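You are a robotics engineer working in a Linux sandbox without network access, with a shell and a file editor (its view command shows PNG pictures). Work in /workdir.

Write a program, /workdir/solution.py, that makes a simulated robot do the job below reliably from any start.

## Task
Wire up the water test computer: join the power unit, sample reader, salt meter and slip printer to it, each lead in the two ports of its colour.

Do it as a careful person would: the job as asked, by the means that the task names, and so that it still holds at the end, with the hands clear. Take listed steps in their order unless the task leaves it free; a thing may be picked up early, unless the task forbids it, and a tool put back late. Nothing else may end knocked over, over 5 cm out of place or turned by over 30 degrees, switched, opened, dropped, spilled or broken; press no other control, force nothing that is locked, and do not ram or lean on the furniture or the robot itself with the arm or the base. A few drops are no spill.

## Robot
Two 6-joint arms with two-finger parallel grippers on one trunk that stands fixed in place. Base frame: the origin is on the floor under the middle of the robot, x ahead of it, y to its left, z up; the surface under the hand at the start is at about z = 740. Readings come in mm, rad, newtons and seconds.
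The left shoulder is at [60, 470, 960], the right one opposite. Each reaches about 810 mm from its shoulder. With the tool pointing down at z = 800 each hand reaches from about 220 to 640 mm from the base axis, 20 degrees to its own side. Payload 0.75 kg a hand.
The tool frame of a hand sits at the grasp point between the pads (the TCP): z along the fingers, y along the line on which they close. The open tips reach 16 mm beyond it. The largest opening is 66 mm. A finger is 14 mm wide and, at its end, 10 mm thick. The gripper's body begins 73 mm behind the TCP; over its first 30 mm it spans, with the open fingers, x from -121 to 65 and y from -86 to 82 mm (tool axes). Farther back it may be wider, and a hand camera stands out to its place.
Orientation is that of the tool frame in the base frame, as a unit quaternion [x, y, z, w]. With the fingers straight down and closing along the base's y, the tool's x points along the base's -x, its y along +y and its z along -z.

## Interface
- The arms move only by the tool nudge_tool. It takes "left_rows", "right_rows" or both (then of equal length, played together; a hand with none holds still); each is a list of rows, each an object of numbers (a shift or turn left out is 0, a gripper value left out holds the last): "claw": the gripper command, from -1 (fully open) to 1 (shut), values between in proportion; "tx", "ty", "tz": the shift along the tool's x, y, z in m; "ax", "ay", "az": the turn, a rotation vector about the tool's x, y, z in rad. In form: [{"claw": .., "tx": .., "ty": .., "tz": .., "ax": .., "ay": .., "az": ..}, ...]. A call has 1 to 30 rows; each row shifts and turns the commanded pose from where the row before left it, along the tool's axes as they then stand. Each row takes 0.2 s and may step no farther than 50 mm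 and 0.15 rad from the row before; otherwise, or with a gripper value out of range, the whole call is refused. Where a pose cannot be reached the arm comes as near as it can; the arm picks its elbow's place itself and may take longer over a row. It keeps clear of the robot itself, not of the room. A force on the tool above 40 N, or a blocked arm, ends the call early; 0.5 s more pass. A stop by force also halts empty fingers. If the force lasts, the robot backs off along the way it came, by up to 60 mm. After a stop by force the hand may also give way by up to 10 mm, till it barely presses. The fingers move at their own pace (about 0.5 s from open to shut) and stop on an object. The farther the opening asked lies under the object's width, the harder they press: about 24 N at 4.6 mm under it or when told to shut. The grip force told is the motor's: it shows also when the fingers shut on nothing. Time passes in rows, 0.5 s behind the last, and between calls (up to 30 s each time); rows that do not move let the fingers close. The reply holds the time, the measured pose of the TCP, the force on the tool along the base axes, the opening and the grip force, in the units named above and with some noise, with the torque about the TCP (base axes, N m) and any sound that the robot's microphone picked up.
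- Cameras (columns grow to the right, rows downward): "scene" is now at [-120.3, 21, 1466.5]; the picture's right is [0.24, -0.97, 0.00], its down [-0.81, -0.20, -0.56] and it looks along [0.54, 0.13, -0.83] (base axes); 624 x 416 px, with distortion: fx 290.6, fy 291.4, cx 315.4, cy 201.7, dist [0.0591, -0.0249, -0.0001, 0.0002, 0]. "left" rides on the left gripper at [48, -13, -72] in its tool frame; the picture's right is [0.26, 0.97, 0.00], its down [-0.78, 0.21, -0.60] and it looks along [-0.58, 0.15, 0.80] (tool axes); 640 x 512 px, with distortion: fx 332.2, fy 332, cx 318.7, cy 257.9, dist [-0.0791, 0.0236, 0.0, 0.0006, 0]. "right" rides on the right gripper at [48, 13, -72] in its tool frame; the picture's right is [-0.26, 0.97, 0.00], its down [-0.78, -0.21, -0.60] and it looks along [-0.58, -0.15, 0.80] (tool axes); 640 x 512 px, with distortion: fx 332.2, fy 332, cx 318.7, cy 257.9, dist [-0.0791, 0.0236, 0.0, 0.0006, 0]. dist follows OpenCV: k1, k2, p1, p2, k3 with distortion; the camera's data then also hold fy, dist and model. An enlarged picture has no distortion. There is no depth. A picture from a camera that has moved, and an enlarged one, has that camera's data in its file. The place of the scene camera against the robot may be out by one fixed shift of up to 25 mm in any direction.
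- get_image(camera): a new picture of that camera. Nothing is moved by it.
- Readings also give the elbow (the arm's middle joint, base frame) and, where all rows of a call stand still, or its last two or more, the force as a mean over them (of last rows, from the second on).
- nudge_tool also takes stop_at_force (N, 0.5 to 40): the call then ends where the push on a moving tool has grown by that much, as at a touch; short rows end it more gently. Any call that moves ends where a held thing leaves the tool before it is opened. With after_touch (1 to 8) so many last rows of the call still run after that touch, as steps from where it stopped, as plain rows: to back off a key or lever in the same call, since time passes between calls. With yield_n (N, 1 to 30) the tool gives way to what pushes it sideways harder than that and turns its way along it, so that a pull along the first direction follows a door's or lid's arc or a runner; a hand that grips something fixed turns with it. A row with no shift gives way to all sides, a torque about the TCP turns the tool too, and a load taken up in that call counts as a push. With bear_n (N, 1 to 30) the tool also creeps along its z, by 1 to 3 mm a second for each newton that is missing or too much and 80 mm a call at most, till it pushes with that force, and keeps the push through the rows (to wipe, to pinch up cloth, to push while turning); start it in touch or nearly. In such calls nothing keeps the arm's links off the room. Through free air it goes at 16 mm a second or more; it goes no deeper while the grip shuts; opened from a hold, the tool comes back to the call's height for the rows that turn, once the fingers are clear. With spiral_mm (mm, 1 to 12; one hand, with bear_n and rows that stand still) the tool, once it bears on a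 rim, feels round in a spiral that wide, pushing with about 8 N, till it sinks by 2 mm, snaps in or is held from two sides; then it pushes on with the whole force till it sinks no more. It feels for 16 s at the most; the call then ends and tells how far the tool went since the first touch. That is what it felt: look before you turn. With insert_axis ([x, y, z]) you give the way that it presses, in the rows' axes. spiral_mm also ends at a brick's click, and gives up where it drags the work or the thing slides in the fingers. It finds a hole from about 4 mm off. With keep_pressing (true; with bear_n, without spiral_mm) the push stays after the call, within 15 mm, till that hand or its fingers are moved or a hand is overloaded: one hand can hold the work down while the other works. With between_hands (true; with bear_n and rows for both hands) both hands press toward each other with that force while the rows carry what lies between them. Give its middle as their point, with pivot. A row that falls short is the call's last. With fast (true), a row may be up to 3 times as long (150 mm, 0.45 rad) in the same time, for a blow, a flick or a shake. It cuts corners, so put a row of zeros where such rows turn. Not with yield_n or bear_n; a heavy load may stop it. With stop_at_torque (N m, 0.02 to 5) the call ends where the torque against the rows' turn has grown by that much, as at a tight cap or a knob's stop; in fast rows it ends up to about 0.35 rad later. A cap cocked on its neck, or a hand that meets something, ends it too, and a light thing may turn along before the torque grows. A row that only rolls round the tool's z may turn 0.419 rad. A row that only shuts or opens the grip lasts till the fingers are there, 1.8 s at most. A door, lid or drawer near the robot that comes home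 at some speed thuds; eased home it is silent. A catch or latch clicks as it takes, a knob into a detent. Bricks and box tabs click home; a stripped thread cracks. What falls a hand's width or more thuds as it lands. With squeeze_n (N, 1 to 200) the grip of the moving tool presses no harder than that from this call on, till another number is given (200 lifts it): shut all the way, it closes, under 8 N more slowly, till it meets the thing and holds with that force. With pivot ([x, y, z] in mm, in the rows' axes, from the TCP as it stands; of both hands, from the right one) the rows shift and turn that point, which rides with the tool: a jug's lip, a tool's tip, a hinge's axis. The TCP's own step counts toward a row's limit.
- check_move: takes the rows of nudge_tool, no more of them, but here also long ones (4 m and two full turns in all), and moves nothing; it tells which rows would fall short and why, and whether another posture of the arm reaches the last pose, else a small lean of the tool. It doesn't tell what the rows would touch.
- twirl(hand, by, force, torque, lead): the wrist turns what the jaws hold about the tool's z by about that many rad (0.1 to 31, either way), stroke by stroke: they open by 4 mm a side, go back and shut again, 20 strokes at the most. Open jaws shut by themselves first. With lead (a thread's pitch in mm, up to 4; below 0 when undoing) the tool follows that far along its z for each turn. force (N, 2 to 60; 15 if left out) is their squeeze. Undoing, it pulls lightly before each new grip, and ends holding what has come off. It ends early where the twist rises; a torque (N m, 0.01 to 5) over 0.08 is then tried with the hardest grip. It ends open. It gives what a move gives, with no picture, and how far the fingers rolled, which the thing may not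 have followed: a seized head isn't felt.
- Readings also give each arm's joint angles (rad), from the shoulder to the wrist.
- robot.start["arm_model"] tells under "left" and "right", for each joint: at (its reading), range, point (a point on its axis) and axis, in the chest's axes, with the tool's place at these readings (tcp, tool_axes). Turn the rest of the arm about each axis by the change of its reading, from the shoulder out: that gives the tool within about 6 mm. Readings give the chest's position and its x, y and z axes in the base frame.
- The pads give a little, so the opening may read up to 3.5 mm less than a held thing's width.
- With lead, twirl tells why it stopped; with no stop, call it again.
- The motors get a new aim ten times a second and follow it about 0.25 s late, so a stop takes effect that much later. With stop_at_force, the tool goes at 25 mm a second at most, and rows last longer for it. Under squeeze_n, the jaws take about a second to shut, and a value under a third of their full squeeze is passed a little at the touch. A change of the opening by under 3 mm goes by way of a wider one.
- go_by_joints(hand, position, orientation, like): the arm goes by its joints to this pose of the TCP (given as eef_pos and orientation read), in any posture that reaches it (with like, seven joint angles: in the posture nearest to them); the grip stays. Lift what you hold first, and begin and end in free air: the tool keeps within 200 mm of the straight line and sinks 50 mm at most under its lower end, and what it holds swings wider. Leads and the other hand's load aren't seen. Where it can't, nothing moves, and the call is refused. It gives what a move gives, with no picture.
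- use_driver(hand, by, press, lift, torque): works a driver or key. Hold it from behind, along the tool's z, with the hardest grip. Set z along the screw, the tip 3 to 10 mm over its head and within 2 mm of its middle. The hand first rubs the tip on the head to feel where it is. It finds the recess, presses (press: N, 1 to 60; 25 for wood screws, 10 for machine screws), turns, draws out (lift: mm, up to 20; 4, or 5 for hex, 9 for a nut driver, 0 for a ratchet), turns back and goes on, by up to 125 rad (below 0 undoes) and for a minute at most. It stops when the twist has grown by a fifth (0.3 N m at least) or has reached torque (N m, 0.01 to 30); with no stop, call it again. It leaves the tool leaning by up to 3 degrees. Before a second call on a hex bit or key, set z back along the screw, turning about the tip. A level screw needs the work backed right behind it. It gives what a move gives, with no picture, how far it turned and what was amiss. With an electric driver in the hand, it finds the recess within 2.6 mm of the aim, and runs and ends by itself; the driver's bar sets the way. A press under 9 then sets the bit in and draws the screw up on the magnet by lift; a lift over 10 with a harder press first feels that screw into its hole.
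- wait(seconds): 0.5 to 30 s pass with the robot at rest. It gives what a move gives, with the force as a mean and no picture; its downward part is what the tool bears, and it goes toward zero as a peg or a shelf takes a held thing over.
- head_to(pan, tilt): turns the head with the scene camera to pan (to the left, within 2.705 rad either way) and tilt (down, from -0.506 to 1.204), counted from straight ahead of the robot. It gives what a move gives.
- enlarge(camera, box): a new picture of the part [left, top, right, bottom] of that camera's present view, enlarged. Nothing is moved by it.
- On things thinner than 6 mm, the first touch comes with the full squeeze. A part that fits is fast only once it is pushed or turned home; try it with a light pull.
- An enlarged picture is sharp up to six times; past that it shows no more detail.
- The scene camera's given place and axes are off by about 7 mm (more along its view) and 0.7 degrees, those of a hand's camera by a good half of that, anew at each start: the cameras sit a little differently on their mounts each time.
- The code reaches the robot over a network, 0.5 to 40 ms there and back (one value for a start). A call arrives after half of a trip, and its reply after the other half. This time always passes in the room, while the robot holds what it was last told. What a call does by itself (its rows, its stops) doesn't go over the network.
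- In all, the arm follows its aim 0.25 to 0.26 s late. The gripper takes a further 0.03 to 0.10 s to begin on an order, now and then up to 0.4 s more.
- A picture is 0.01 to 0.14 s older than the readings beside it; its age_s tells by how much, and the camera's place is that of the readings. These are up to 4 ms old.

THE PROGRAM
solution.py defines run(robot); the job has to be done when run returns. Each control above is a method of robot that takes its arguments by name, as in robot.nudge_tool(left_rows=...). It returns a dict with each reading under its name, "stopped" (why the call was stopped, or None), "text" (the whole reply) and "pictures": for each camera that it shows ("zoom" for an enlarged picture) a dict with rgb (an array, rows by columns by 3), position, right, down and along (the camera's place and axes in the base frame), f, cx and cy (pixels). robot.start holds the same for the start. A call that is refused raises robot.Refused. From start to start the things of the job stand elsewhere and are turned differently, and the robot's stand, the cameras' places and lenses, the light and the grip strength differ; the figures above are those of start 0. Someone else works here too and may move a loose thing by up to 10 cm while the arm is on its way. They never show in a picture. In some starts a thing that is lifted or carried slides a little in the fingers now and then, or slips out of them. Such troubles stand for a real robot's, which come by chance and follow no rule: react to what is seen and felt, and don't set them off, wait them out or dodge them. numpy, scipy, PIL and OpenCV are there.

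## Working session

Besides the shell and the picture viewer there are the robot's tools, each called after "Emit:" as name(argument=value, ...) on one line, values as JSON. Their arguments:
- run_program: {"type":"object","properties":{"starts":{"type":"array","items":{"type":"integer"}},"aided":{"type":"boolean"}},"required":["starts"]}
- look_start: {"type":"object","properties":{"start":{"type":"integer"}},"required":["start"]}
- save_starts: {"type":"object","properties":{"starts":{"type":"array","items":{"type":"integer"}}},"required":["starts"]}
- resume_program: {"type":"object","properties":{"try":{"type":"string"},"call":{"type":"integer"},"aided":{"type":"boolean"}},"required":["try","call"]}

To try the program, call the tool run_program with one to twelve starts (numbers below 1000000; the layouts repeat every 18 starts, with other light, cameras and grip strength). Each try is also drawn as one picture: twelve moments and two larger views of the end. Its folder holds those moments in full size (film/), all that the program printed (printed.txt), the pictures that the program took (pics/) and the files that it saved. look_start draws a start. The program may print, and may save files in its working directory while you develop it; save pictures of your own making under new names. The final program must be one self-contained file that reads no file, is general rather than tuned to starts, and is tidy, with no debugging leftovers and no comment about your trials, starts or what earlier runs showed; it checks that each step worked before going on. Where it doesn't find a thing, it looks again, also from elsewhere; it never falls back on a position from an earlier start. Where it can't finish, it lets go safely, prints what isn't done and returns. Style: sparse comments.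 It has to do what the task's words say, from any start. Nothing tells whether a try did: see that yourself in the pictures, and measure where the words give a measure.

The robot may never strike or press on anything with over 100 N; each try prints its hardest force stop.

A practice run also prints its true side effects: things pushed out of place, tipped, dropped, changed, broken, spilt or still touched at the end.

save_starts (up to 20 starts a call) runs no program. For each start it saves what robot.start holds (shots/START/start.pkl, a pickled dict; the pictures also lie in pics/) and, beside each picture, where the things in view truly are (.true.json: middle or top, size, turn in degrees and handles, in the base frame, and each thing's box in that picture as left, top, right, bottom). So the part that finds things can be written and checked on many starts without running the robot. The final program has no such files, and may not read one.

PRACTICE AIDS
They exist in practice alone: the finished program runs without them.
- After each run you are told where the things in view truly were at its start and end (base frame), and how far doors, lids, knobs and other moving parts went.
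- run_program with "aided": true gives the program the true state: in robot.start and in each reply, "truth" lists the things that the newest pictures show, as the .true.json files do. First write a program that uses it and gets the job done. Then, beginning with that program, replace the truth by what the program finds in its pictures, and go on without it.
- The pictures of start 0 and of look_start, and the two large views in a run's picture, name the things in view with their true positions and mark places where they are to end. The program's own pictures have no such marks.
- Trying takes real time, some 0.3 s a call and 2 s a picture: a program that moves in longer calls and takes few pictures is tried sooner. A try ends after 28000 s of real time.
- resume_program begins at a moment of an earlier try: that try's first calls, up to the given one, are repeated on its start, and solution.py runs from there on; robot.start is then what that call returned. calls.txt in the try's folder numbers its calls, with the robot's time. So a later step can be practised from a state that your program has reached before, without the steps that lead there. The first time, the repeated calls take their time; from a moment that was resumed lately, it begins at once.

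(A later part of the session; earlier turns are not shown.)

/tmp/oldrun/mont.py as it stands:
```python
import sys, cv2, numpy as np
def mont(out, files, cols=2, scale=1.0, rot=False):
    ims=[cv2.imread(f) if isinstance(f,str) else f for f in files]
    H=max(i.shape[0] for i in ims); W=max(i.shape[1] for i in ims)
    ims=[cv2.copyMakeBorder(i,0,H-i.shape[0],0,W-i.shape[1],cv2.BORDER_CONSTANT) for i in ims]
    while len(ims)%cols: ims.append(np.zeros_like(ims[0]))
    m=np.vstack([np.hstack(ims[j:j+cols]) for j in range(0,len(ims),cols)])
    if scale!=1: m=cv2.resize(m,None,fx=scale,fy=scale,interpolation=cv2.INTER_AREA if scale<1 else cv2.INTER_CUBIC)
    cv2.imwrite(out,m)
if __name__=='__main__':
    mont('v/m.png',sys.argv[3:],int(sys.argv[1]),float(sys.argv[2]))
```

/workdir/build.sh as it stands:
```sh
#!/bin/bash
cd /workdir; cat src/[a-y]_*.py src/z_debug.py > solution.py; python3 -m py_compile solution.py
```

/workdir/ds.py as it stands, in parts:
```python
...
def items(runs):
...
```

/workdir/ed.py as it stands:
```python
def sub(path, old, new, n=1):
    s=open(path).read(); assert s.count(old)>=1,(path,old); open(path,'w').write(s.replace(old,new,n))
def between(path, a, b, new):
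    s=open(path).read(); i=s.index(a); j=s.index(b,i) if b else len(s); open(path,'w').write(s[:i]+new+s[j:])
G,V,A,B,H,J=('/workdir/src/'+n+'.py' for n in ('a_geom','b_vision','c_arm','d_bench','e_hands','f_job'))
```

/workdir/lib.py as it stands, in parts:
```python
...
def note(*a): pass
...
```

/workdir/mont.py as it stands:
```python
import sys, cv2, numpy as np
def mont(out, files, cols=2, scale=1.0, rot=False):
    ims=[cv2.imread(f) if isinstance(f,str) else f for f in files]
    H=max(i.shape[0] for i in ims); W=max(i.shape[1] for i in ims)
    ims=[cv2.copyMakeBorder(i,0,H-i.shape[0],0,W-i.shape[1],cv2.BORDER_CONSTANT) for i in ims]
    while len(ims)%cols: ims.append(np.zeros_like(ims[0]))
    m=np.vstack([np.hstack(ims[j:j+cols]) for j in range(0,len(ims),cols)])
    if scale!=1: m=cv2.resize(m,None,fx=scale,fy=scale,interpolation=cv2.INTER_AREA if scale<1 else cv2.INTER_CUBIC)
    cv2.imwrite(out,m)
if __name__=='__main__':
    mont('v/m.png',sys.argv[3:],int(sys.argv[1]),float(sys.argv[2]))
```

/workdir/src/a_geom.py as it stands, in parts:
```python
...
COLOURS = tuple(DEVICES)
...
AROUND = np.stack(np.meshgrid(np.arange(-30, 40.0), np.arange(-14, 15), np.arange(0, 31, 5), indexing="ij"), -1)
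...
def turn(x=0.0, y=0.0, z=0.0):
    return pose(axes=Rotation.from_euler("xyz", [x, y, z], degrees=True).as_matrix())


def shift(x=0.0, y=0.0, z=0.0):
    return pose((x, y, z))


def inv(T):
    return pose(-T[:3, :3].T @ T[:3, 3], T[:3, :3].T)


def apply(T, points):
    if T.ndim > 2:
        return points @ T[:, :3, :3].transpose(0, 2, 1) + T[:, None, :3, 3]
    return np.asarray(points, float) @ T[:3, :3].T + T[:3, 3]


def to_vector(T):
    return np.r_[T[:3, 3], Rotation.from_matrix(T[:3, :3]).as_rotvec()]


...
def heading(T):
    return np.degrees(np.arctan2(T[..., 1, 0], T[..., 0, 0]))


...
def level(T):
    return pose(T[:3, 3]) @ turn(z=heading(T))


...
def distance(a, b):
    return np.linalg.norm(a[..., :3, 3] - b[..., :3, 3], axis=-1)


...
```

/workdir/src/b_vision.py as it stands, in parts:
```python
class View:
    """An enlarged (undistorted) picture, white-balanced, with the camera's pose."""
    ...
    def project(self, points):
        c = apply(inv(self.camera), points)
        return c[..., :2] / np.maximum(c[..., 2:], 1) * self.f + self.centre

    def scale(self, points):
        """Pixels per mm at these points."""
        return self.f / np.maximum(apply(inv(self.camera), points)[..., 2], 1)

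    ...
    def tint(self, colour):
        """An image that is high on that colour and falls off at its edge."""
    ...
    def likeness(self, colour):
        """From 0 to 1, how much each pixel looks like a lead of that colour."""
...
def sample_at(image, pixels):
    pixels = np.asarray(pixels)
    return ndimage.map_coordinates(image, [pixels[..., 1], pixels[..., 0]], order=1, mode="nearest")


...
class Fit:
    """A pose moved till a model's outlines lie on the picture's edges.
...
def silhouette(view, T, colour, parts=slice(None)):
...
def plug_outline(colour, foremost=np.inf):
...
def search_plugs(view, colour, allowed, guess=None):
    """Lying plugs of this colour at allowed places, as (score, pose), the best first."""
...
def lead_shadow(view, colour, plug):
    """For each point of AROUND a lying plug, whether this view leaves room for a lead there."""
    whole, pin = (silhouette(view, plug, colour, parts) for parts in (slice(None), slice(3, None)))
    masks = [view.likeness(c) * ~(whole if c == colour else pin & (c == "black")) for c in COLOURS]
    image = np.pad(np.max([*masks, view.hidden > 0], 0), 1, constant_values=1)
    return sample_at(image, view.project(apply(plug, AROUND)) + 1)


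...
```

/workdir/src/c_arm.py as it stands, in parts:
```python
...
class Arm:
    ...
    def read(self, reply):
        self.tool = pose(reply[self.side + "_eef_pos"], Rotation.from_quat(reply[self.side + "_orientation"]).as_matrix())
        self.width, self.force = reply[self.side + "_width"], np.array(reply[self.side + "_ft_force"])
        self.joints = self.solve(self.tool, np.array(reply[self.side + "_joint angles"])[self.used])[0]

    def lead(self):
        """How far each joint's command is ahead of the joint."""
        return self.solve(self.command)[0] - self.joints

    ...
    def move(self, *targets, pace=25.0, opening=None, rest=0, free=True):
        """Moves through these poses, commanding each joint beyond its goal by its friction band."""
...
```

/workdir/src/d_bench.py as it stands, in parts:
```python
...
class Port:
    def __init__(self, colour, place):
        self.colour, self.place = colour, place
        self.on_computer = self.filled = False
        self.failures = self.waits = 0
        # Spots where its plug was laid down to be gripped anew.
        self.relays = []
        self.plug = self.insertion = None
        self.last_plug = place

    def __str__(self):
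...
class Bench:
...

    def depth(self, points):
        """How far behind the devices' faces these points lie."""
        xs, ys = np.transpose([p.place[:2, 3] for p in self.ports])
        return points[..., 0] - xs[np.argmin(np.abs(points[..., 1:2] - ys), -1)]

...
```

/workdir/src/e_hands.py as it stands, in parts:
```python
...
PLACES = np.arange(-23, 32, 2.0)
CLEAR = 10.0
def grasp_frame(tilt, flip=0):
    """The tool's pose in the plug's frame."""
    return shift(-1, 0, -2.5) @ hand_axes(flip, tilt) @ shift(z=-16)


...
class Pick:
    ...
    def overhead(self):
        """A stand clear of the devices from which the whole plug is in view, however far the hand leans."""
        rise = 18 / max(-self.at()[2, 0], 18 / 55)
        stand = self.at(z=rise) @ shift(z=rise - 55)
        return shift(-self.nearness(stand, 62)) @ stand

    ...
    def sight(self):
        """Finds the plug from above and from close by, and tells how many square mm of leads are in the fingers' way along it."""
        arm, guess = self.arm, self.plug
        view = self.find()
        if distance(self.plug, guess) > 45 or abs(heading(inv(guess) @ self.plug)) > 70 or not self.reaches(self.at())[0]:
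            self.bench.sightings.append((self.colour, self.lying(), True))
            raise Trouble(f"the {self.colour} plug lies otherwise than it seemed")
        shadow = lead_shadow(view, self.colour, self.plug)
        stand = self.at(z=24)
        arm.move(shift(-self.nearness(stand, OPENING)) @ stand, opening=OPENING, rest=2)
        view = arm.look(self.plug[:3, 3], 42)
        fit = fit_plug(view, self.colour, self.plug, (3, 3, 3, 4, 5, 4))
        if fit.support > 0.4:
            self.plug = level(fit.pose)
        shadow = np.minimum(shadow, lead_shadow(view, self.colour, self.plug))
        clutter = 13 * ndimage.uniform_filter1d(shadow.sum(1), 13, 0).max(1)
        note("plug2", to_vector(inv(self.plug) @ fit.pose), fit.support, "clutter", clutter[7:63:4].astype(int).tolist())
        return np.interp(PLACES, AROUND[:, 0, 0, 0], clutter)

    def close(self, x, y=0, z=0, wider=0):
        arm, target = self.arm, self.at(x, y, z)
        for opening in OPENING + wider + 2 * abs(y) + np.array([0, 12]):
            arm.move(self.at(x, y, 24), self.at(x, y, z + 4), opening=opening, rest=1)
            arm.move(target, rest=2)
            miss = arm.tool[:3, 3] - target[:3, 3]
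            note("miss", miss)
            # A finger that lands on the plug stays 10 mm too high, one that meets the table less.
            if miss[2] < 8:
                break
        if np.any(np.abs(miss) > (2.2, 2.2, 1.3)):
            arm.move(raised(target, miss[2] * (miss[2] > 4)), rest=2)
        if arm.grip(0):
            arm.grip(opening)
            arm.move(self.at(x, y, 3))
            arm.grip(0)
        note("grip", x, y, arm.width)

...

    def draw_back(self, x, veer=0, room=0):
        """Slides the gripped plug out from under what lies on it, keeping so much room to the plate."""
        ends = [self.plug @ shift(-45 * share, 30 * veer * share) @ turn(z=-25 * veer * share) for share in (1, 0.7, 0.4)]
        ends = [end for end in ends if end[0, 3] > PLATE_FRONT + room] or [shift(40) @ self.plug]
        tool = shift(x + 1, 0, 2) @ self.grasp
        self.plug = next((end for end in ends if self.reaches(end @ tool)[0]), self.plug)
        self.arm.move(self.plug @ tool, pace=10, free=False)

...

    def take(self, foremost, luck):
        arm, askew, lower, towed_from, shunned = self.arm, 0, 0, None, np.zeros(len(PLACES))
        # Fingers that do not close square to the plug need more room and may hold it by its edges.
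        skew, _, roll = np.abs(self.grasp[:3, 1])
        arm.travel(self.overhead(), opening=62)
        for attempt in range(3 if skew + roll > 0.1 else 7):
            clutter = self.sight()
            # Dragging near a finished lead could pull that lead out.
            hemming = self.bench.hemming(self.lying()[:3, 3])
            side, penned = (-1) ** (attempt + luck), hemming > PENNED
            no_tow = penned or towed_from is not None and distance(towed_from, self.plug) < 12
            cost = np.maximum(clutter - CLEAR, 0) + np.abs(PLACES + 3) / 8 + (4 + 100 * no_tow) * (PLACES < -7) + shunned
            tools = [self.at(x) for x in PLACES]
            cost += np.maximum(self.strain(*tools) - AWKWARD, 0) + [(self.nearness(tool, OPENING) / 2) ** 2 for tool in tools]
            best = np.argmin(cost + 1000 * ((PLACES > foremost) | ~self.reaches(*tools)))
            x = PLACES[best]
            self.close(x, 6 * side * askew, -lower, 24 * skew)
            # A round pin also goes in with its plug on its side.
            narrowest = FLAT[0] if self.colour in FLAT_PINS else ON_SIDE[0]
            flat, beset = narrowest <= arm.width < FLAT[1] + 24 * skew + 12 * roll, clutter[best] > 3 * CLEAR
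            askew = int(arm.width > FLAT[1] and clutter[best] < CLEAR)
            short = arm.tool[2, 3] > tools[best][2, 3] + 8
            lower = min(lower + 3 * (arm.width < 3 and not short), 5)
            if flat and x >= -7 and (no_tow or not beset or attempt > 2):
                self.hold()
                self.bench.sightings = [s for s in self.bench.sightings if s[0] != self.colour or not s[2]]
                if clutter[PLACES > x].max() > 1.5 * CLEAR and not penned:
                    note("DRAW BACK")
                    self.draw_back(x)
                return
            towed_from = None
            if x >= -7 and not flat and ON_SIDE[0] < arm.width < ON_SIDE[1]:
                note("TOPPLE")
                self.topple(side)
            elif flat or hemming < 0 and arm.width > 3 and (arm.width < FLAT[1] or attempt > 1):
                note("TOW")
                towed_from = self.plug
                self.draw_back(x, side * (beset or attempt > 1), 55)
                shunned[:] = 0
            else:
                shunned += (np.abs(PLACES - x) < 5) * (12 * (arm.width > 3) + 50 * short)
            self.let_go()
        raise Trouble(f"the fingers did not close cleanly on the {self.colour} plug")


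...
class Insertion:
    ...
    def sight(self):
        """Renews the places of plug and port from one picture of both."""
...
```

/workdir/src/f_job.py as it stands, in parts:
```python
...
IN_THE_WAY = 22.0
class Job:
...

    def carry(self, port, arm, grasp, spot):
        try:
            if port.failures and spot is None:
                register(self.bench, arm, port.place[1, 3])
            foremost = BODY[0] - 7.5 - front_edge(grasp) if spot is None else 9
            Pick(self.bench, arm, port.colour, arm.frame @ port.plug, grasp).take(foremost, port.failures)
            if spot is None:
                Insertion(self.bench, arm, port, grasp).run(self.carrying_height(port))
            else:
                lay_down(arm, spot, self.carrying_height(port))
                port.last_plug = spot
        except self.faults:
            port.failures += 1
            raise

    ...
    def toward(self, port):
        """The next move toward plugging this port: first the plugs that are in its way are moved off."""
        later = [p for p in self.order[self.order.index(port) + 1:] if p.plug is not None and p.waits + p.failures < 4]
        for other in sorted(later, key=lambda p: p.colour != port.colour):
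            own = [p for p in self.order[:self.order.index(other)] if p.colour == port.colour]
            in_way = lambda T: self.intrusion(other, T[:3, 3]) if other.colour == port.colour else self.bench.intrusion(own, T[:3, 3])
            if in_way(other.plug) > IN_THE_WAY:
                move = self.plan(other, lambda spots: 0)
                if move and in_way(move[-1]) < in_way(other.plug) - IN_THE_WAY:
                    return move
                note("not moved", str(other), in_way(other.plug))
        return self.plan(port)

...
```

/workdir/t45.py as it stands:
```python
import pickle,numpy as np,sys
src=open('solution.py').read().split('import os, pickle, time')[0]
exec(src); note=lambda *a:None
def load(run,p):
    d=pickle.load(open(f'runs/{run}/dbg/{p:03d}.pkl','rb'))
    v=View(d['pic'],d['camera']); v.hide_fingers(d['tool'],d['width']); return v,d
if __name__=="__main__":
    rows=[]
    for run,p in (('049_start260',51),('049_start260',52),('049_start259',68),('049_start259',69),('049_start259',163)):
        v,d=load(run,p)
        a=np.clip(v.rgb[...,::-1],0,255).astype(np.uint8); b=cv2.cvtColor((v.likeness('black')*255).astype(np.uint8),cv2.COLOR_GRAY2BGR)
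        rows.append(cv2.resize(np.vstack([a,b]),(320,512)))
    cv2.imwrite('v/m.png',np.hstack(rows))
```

View /workdir/v/m.png

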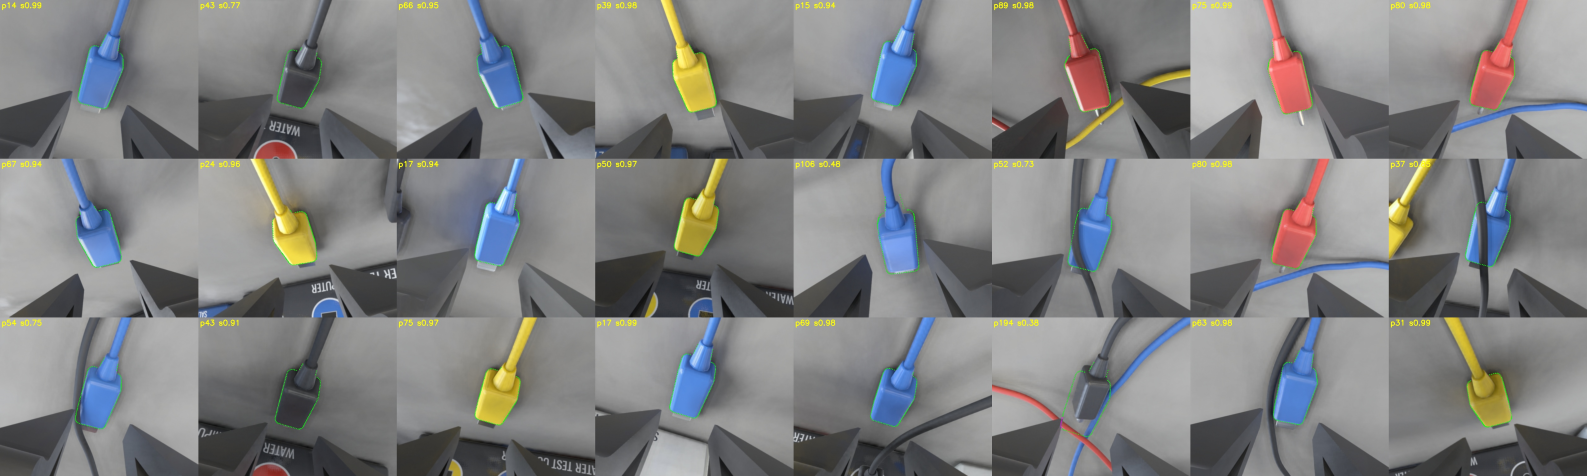

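```bash
cd /workdir; cat > e1.py <<'EOF'
from ed import *
between(V, "def lead_shadow(view, colour, plug):", "def port_parts", '''def lead_shadow(view, colour, plug):
    """For each point of AROUND a lying plug: whether this view leaves room for a lead there, and whether it shows another one."""
    whole, pin = (silhouette(view, plug, colour, parts) for parts in (slice(None), slice(3, None)))
    masks = {c: view.likeness(c) * ~(whole if c == colour else pin & (c == "black")) for c in COLOURS}
    room = np.max([*masks.values(), view.hidden > 0], 0)
    other = np.max([mask * (view.hidden == 0) for c, mask in masks.items() if c != colour], 0)
    other = cv2.morphologyEx(other, cv2.MORPH_OPEN, np.ones((int(2 * view.scale(plug[:3, 3])),) * 2))
    pixels = view.project(apply(plug, AROUND)) + 1
    return sample_at(np.pad(room, 1, constant_values=1), pixels), sample_at(np.pad(other, 1), pixels)


''')
EOF
python3 e1.py; ./build.sh; cat > t46.py <<'EOF'
from t45 import *
import glob,re
runs=sorted(glob.glob('runs/0[34][02349]_*')); runs=[r for r in runs if r[5:8] in ('034','040','042','049')][int(sys.argv[1])::2]
for r in runs:
    L=open(r+'/log.txt').read().split('\n'); col=None
    for i,l in enumerate(L):
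        w=l.split()
        if len(w)>3 and w[2]=='plug': col=w[3]
        if len(w)>3 and w[2]=='plug2':
            g=next((m.split() for m in L[i+1:i+5] if ' grip ' in m),None)
            if not g: continue
            p=int(w[1][1:]); v,d=load(r[5:],p); tool=d['tool']
            yaw=np.degrees(np.arctan2(-tool[0,1],tool[1,1])); tilt=np.degrees(np.arcsin((inv(turn(z=yaw))@tool)[0,2]))
            guess=level(tool@inv(grasp_frame(tilt))@shift(z=-24))
            fit=Fit(guess,[(v,v.tint(col),plug_outline(col))],(3,3,3,4,5,4),(4,2,1,.5))
            plug=level(fit.pose) if fit.support>.4 else guess
            o=lead_shadow(v,col,plug)[1][:,:,2]
            prof=13*ndimage.uniform_filter1d(o.sum(1),13); x=float(g[3])
            print(f"{r}/dbg/{p:03d}.jpg",int(np.interp(x,AROUND[:,0,0,0],prof)),x,g[5],col,round(fit.support,2),flush=True)
EOF
(timeout 170 python3 t46.py 0 > v/c0.txt &  timeout 170 python3 t46.py 1 > v/c1.txt; wait); cat v/c0.txt v/c1.txt | wc -l; cat v/c0.txt v/c1.txt | awk '$2>=8 && $6>0.4' | sort -k2 -n -r > v/list.txt;  cat v/list.txt | sed 's/runs.//; s/.dbg./p/; s/_start/:/; s/.jpg//' | cut -d' ' -f1-4 | tr '\n' ';'; python3 mont.py 8 0.31 $(cut -d' ' -f1 v/list.txt | head -32)
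```

```text
537
034:167p014 63 -11.0 17.00;034:170p184 56 -7.0 13.70;034:170p175 48 -7.0 14.10;040:185p063 40 9.0 17.20;042:241p037 37 -1.0 17.30;042:206p032 37 -3.0 17.00;042:241p017 34 -3.0 16.80;034:170p032 28 -23.0 13.10;049:260p032 25 -23.0 12.70;042:190p017 25 -3.0 17.00;034:170p173 24 -7.0 14.10;034:170p054 20 5.0 17.50;049:256p046 19 -1.0 16.70;034:170p034 19 -3.0 16.80;049:253p048 18 -23.0 1.90;034:180p038 17 -5.0 17.30;034:175p039 17 -7.0 16.90;049:256p044 16 -23.0 16.60;040:193p068 16 -7.0 17.30;049:260p052 15 7.0 17.10;049:259p098 13 -5.0 16.80;034:170p194 13 -3.0 0.00;034:170p068 13 -7.0 16.70;042:190p039 12 -3.0 17.30;042:184p044 12 1.0 16.80;049:253p058 11 -3.0 16.90;034:170p186 10 1.0 14.20;042:200p045 9 -3.0 17.30;042:190p015 9 -23.0 17.10;042:184p052 9 -3.0 16.90;042:183p069 9 -7.0 16.90;034:175p031 9 -1.0 16.80;049:265p039 8 -3.0 16.80;049:253p008 8 -3.0 16.80;042:241p089 8 -5.0 17.00;042:200p053 8 -3.0 17.30;042:190p011 8 -17.0 16.90;042:184p006 8 -3.0 17.00;040:194p052 8 -3.0 17.00;
```

View /workdir/v/m.png

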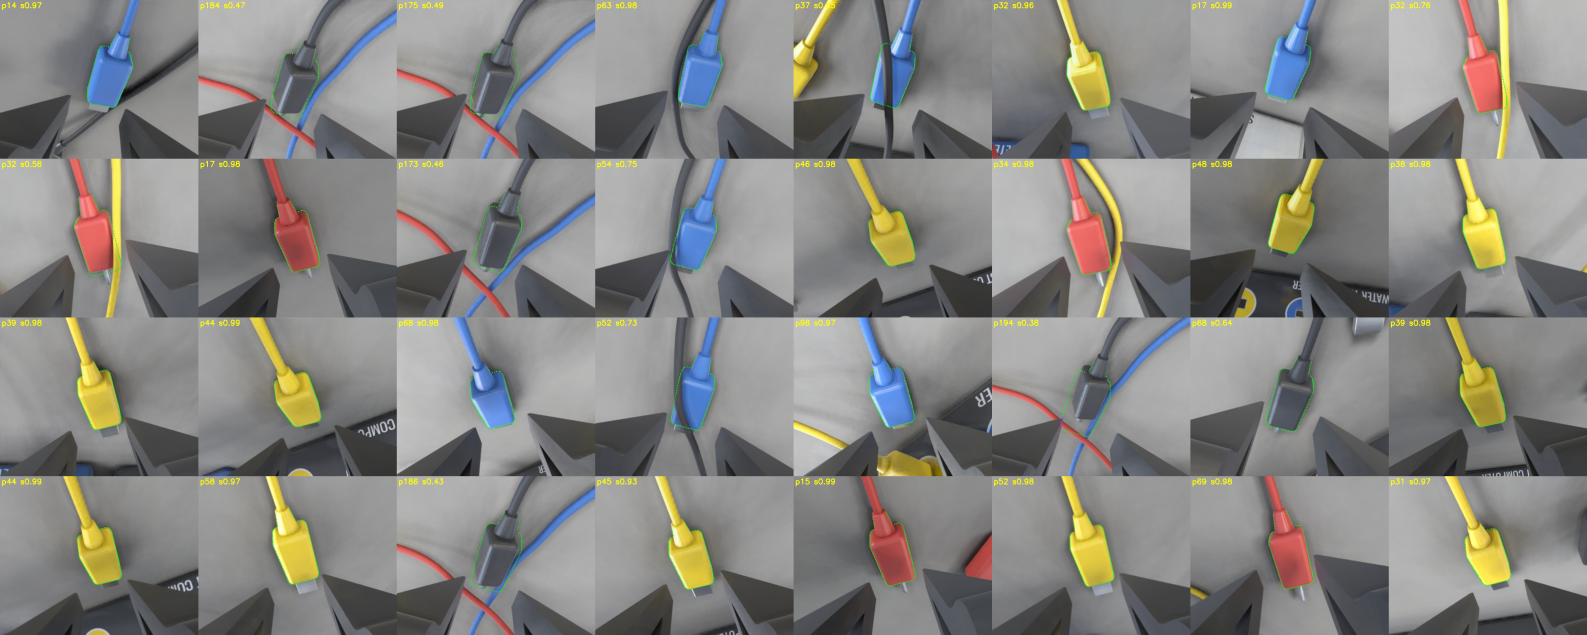

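```bash
cd /workdir; cat > e1.py <<'EOF'
from ed import *
between(V, "def lead_shadow(view, colour, plug):", "def port_parts", '''def long_parts(mask, scale):
    """What in this mask is as thick and long as a stretch of lead."""
    mask = cv2.morphologyEx(mask.astype(np.uint8), cv2.MORPH_OPEN, np.ones((int(1.3 * scale) | 1,) * 2))
    _, labels, boxes, _ = cv2.connectedComponentsWithStats(mask)
    return (np.hypot(boxes[:, 2], boxes[:, 3]) > 48 * scale)[labels] & (labels > 0)


def lead_shadow(view, colour, plug):
    """For each point of AROUND a lying plug: whether this view leaves room for a lead there, and whether it shows another one."""
    whole, pin = (silhouette(view, plug, colour, parts) for parts in (slice(None), slice(3, None)))
    masks = {c: view.likeness(c) * ~(whole if c == colour else pin & (c == "black")) for c in COLOURS}
    room = np.max([*masks.values(), view.hidden > 0], 0)
    other = np.any([long_parts((masks[c] > 0.6) & (view.hidden == 0), view.scale(plug[:3, 3])) for c in COLOURS if c != colour], 0)
    pixels = view.project(apply(plug, AROUND)) + 1
    return sample_at(np.pad(room, 1, constant_values=1), pixels), sample_at(np.pad(other * 1.0, 1), pixels)


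''')
sub('t46.py', "o=lead_shadow(v,col,plug)[1][:,:,2]", "o=lead_shadow(v,col,plug)[1][:,:,1:4]")
sub('t46.py', "prof=13*ndimage.uniform_filter1d(o.sum(1),13);", "prof=13*ndimage.uniform_filter1d(o.sum(1),13,0).max(1);")
EOF
python3 e1.py; ./build.sh; (timeout 170 python3 t46.py 0 > v/c0.txt &  timeout 170 python3 t46.py 1 > v/c1.txt; wait); cat v/c0.txt v/c1.txt | wc -l; cat v/c0.txt v/c1.txt | awk '$2>=5 && $6>0.4' | sort -k2 -n -r > v/list.txt;  cat v/list.txt | sed 's/runs.//; s/.dbg./p/; s/_start/:/; s/.jpg//' | cut -d' ' -f1-3 | tr '\n' ';'; python3 mont.py 8 0.28 $(cut -d' ' -f1 v/list.txt | head -32)
```

```text
537
034:167p014 76 -11.0;042:206p032 56 -3.0;034:170p175 53 -7.0;034:170p184 52 -7.0;034:170p173 50 -7.0;042:241p037 46 -1.0;040:185p063 40 9.0;034:170p194 38 -3.0;034:170p186 34 1.0;034:170p192 33 1.0;049:260p052 32 7.0;034:170p054 30 5.0;034:170p032 30 -23.0;049:260p032 27 -23.0;034:170p034 23 -3.0;
```

View /workdir/v/m.png

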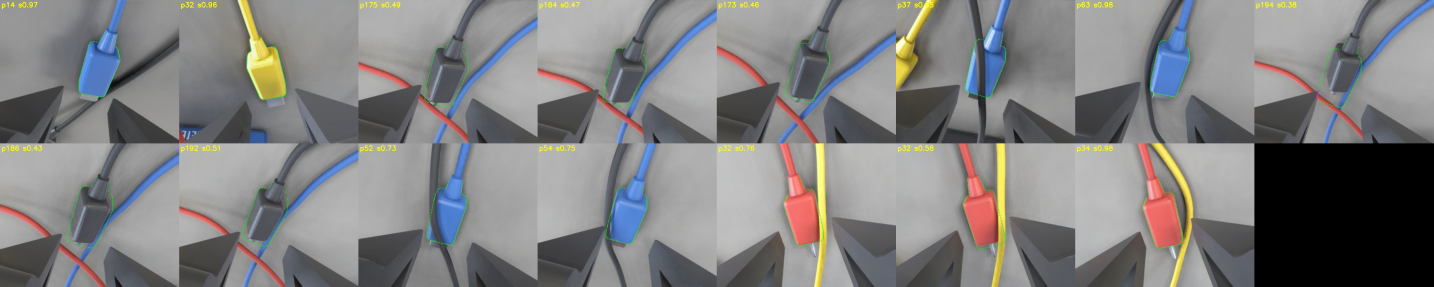

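```bash
cd /workdir; cat > e1.py <<'EOF'
from ed import *
sub(H, '''        """Finds the plug from above and from close by, and tells how many square mm of leads are in the fingers' way along it."""''',
 '''        """Finds the plug from above and from close by.

        Tells along it how many square mm may be in the fingers' way, how many of another lead surely are, and its freer side.
        """''')
sub(H, "        shadow = lead_shadow(view, self.colour, self.plug)\n", "        from_above, _ = lead_shadow(view, self.colour, self.plug)\n")
between(H, "        shadow = np.minimum(shadow, lead_shadow", "    def close(self", '''        shadow, other = lead_shadow(view, self.colour, self.plug)
        shadow, other = np.minimum(shadow, from_above), other[..., 1:4]
        clutter, cover = (13 * ndimage.uniform_filter1d(mask.sum(1), 13, 0).max(1) for mask in (shadow, other))
        leftward = (shadow[:45].sum((0, 2)) + other[:45].sum((0, 2))) @ AROUND[0, :, 0, 1]
        note("plug2", to_vector(inv(self.plug) @ fit.pose), fit.support, "cover", int(cover[23:40].min()), int(leftward), "clutter", clutter[7:63:4].astype(int).tolist())
        return *(np.interp(PLACES, AROUND[:, 0, 0, 0], area) for area in (clutter, cover)), -1 if leftward > 0 else 1

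''')
sub(H, "def draw_back(self, x, veer=0, room=0):", "def draw_back(self, x, veer=0, room=0, back=45):")
sub(H, "shift(-45 * share, 30 * veer * share) @ turn(z=-25 * veer * share)", "shift(-back * share, 32 * veer * share) @ turn(z=-0.55 * back * veer * share)")
sub(H, "    def take(self, foremost, luck):\n", '''    def take(self, foremost, luck, optional=False):
        """Grips the plug no farther forward than this, free of other leads. An optional plug is left where one lies on it."""
''')
sub(H, "            clutter = self.sight()\n", "            clutter, cover, free_side = self.sight()\n")
sub(H, '''            no_tow = penned or towed_from is not None and distance(towed_from, self.plug) < 12
''', '''            stuck = towed_from is not None and distance(towed_from, self.plug) < 12
''')
sub(H, "(4 + 100 * no_tow)", "(4 + 100 * (penned or stuck))")
sub(H, '''            x = PLACES[best]
''', '''            x, covered = PLACES[best], cover[best] > 2 * CLEAR
            if covered and optional:
                note("LEFT ALONE")
                return arm.move(self.overhead())
''')
sub(H, "12 * roll, clutter[best] > 3 * CLEAR", "12 * roll, covered or clutter[best] > 3 * CLEAR")
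sub(H, "(no_tow or not beset or attempt > 2)", "(stuck or not beset or attempt > (0 if penned and not covered else 2))")
sub(H, "self.draw_back(x, side * (beset or attempt > 1), 55)", "self.draw_back(x, free_side if beset else side * (attempt > 1), 55, 8 if penned else 45)")
sub(H, "# Dragging near a finished lead could pull that lead out.", "# Near a finished lead, a plug is only shifted sideways: dragged back, it could pull that lead out.")
sub(B, "        self.relays = []\n", "        self.relays = []\n        # How many ports were filled when its plug was last left under a lead.\n        self.left_at = None\n")
sub(B, "    def depth(self, points):", "    def filled(self):\n        return sum(p.filled for p in self.ports)\n\n    def depth(self, points):")
sub(J, "def carry(self, port, arm, grasp, spot):", "def carry(self, port, arm, grasp, spot, optional=False):")
sub(J, '''.take(foremost, port.failures)
            if spot is None:''', '''.take(foremost, port.failures, optional)
            if arm.held is None:
                port.left_at = self.bench.filled()
            elif spot is None:''')
sub(J, "if in_way(other.plug) > IN_THE_WAY:", "if in_way(other.plug) > IN_THE_WAY and other.left_at != self.bench.filled():")
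sub(J, '''< in_way(other.plug) - IN_THE_WAY:
                    return move
''', '''< in_way(other.plug) - IN_THE_WAY:
                    return *move, other.colour != port.colour
''')
EOF
python3 e1.py; ./build.sh; cat > t47.py <<'EOF'
from t45 import *
import glob
v,d=load('049_start259',163)
ns=sorted(glob.glob('runs/049_start259/dbg/s*.pkl'))[-3:]
views=[v]+[View(pickle.load(open(ns[0],'rb')))]
for w in views:
    print([(round(float(s),2),T[:2,3].round().tolist(),round(heading(T))) for s,T in search_plugs(w,'black',lambda q:np.hypot(q[0]-335,q[1]-230)<60)])
if len(sys.argv)>1:
    w=views[1]; px=w.project([331,225,747]).astype(int); sl=np.s_[px[1]-110:px[1]+110,px[0]-110:px[0]+110]
    px=v.project([335,230,747]).astype(int); s0=np.s_[max(px[1]-110,0):px[1]+110,px[0]-110:px[0]+110]
    t=lambda a: cv2.resize(np.clip(a,0,255).astype(np.uint8),(330,330))
    g=lambda a: t(np.dstack([a*255]*3))
    cv2.imwrite('v/m.png',np.hstack([t(w.rgb[sl][...,::-1]),g(w.likeness('black')[sl]),t(v.rgb[s0][...,::-1]),g(v.likeness('black')[s0])]))
EOF
python3 t47.py 1
```

```text
[]
[(0.61, [330.0, 217.0], -12)]
```

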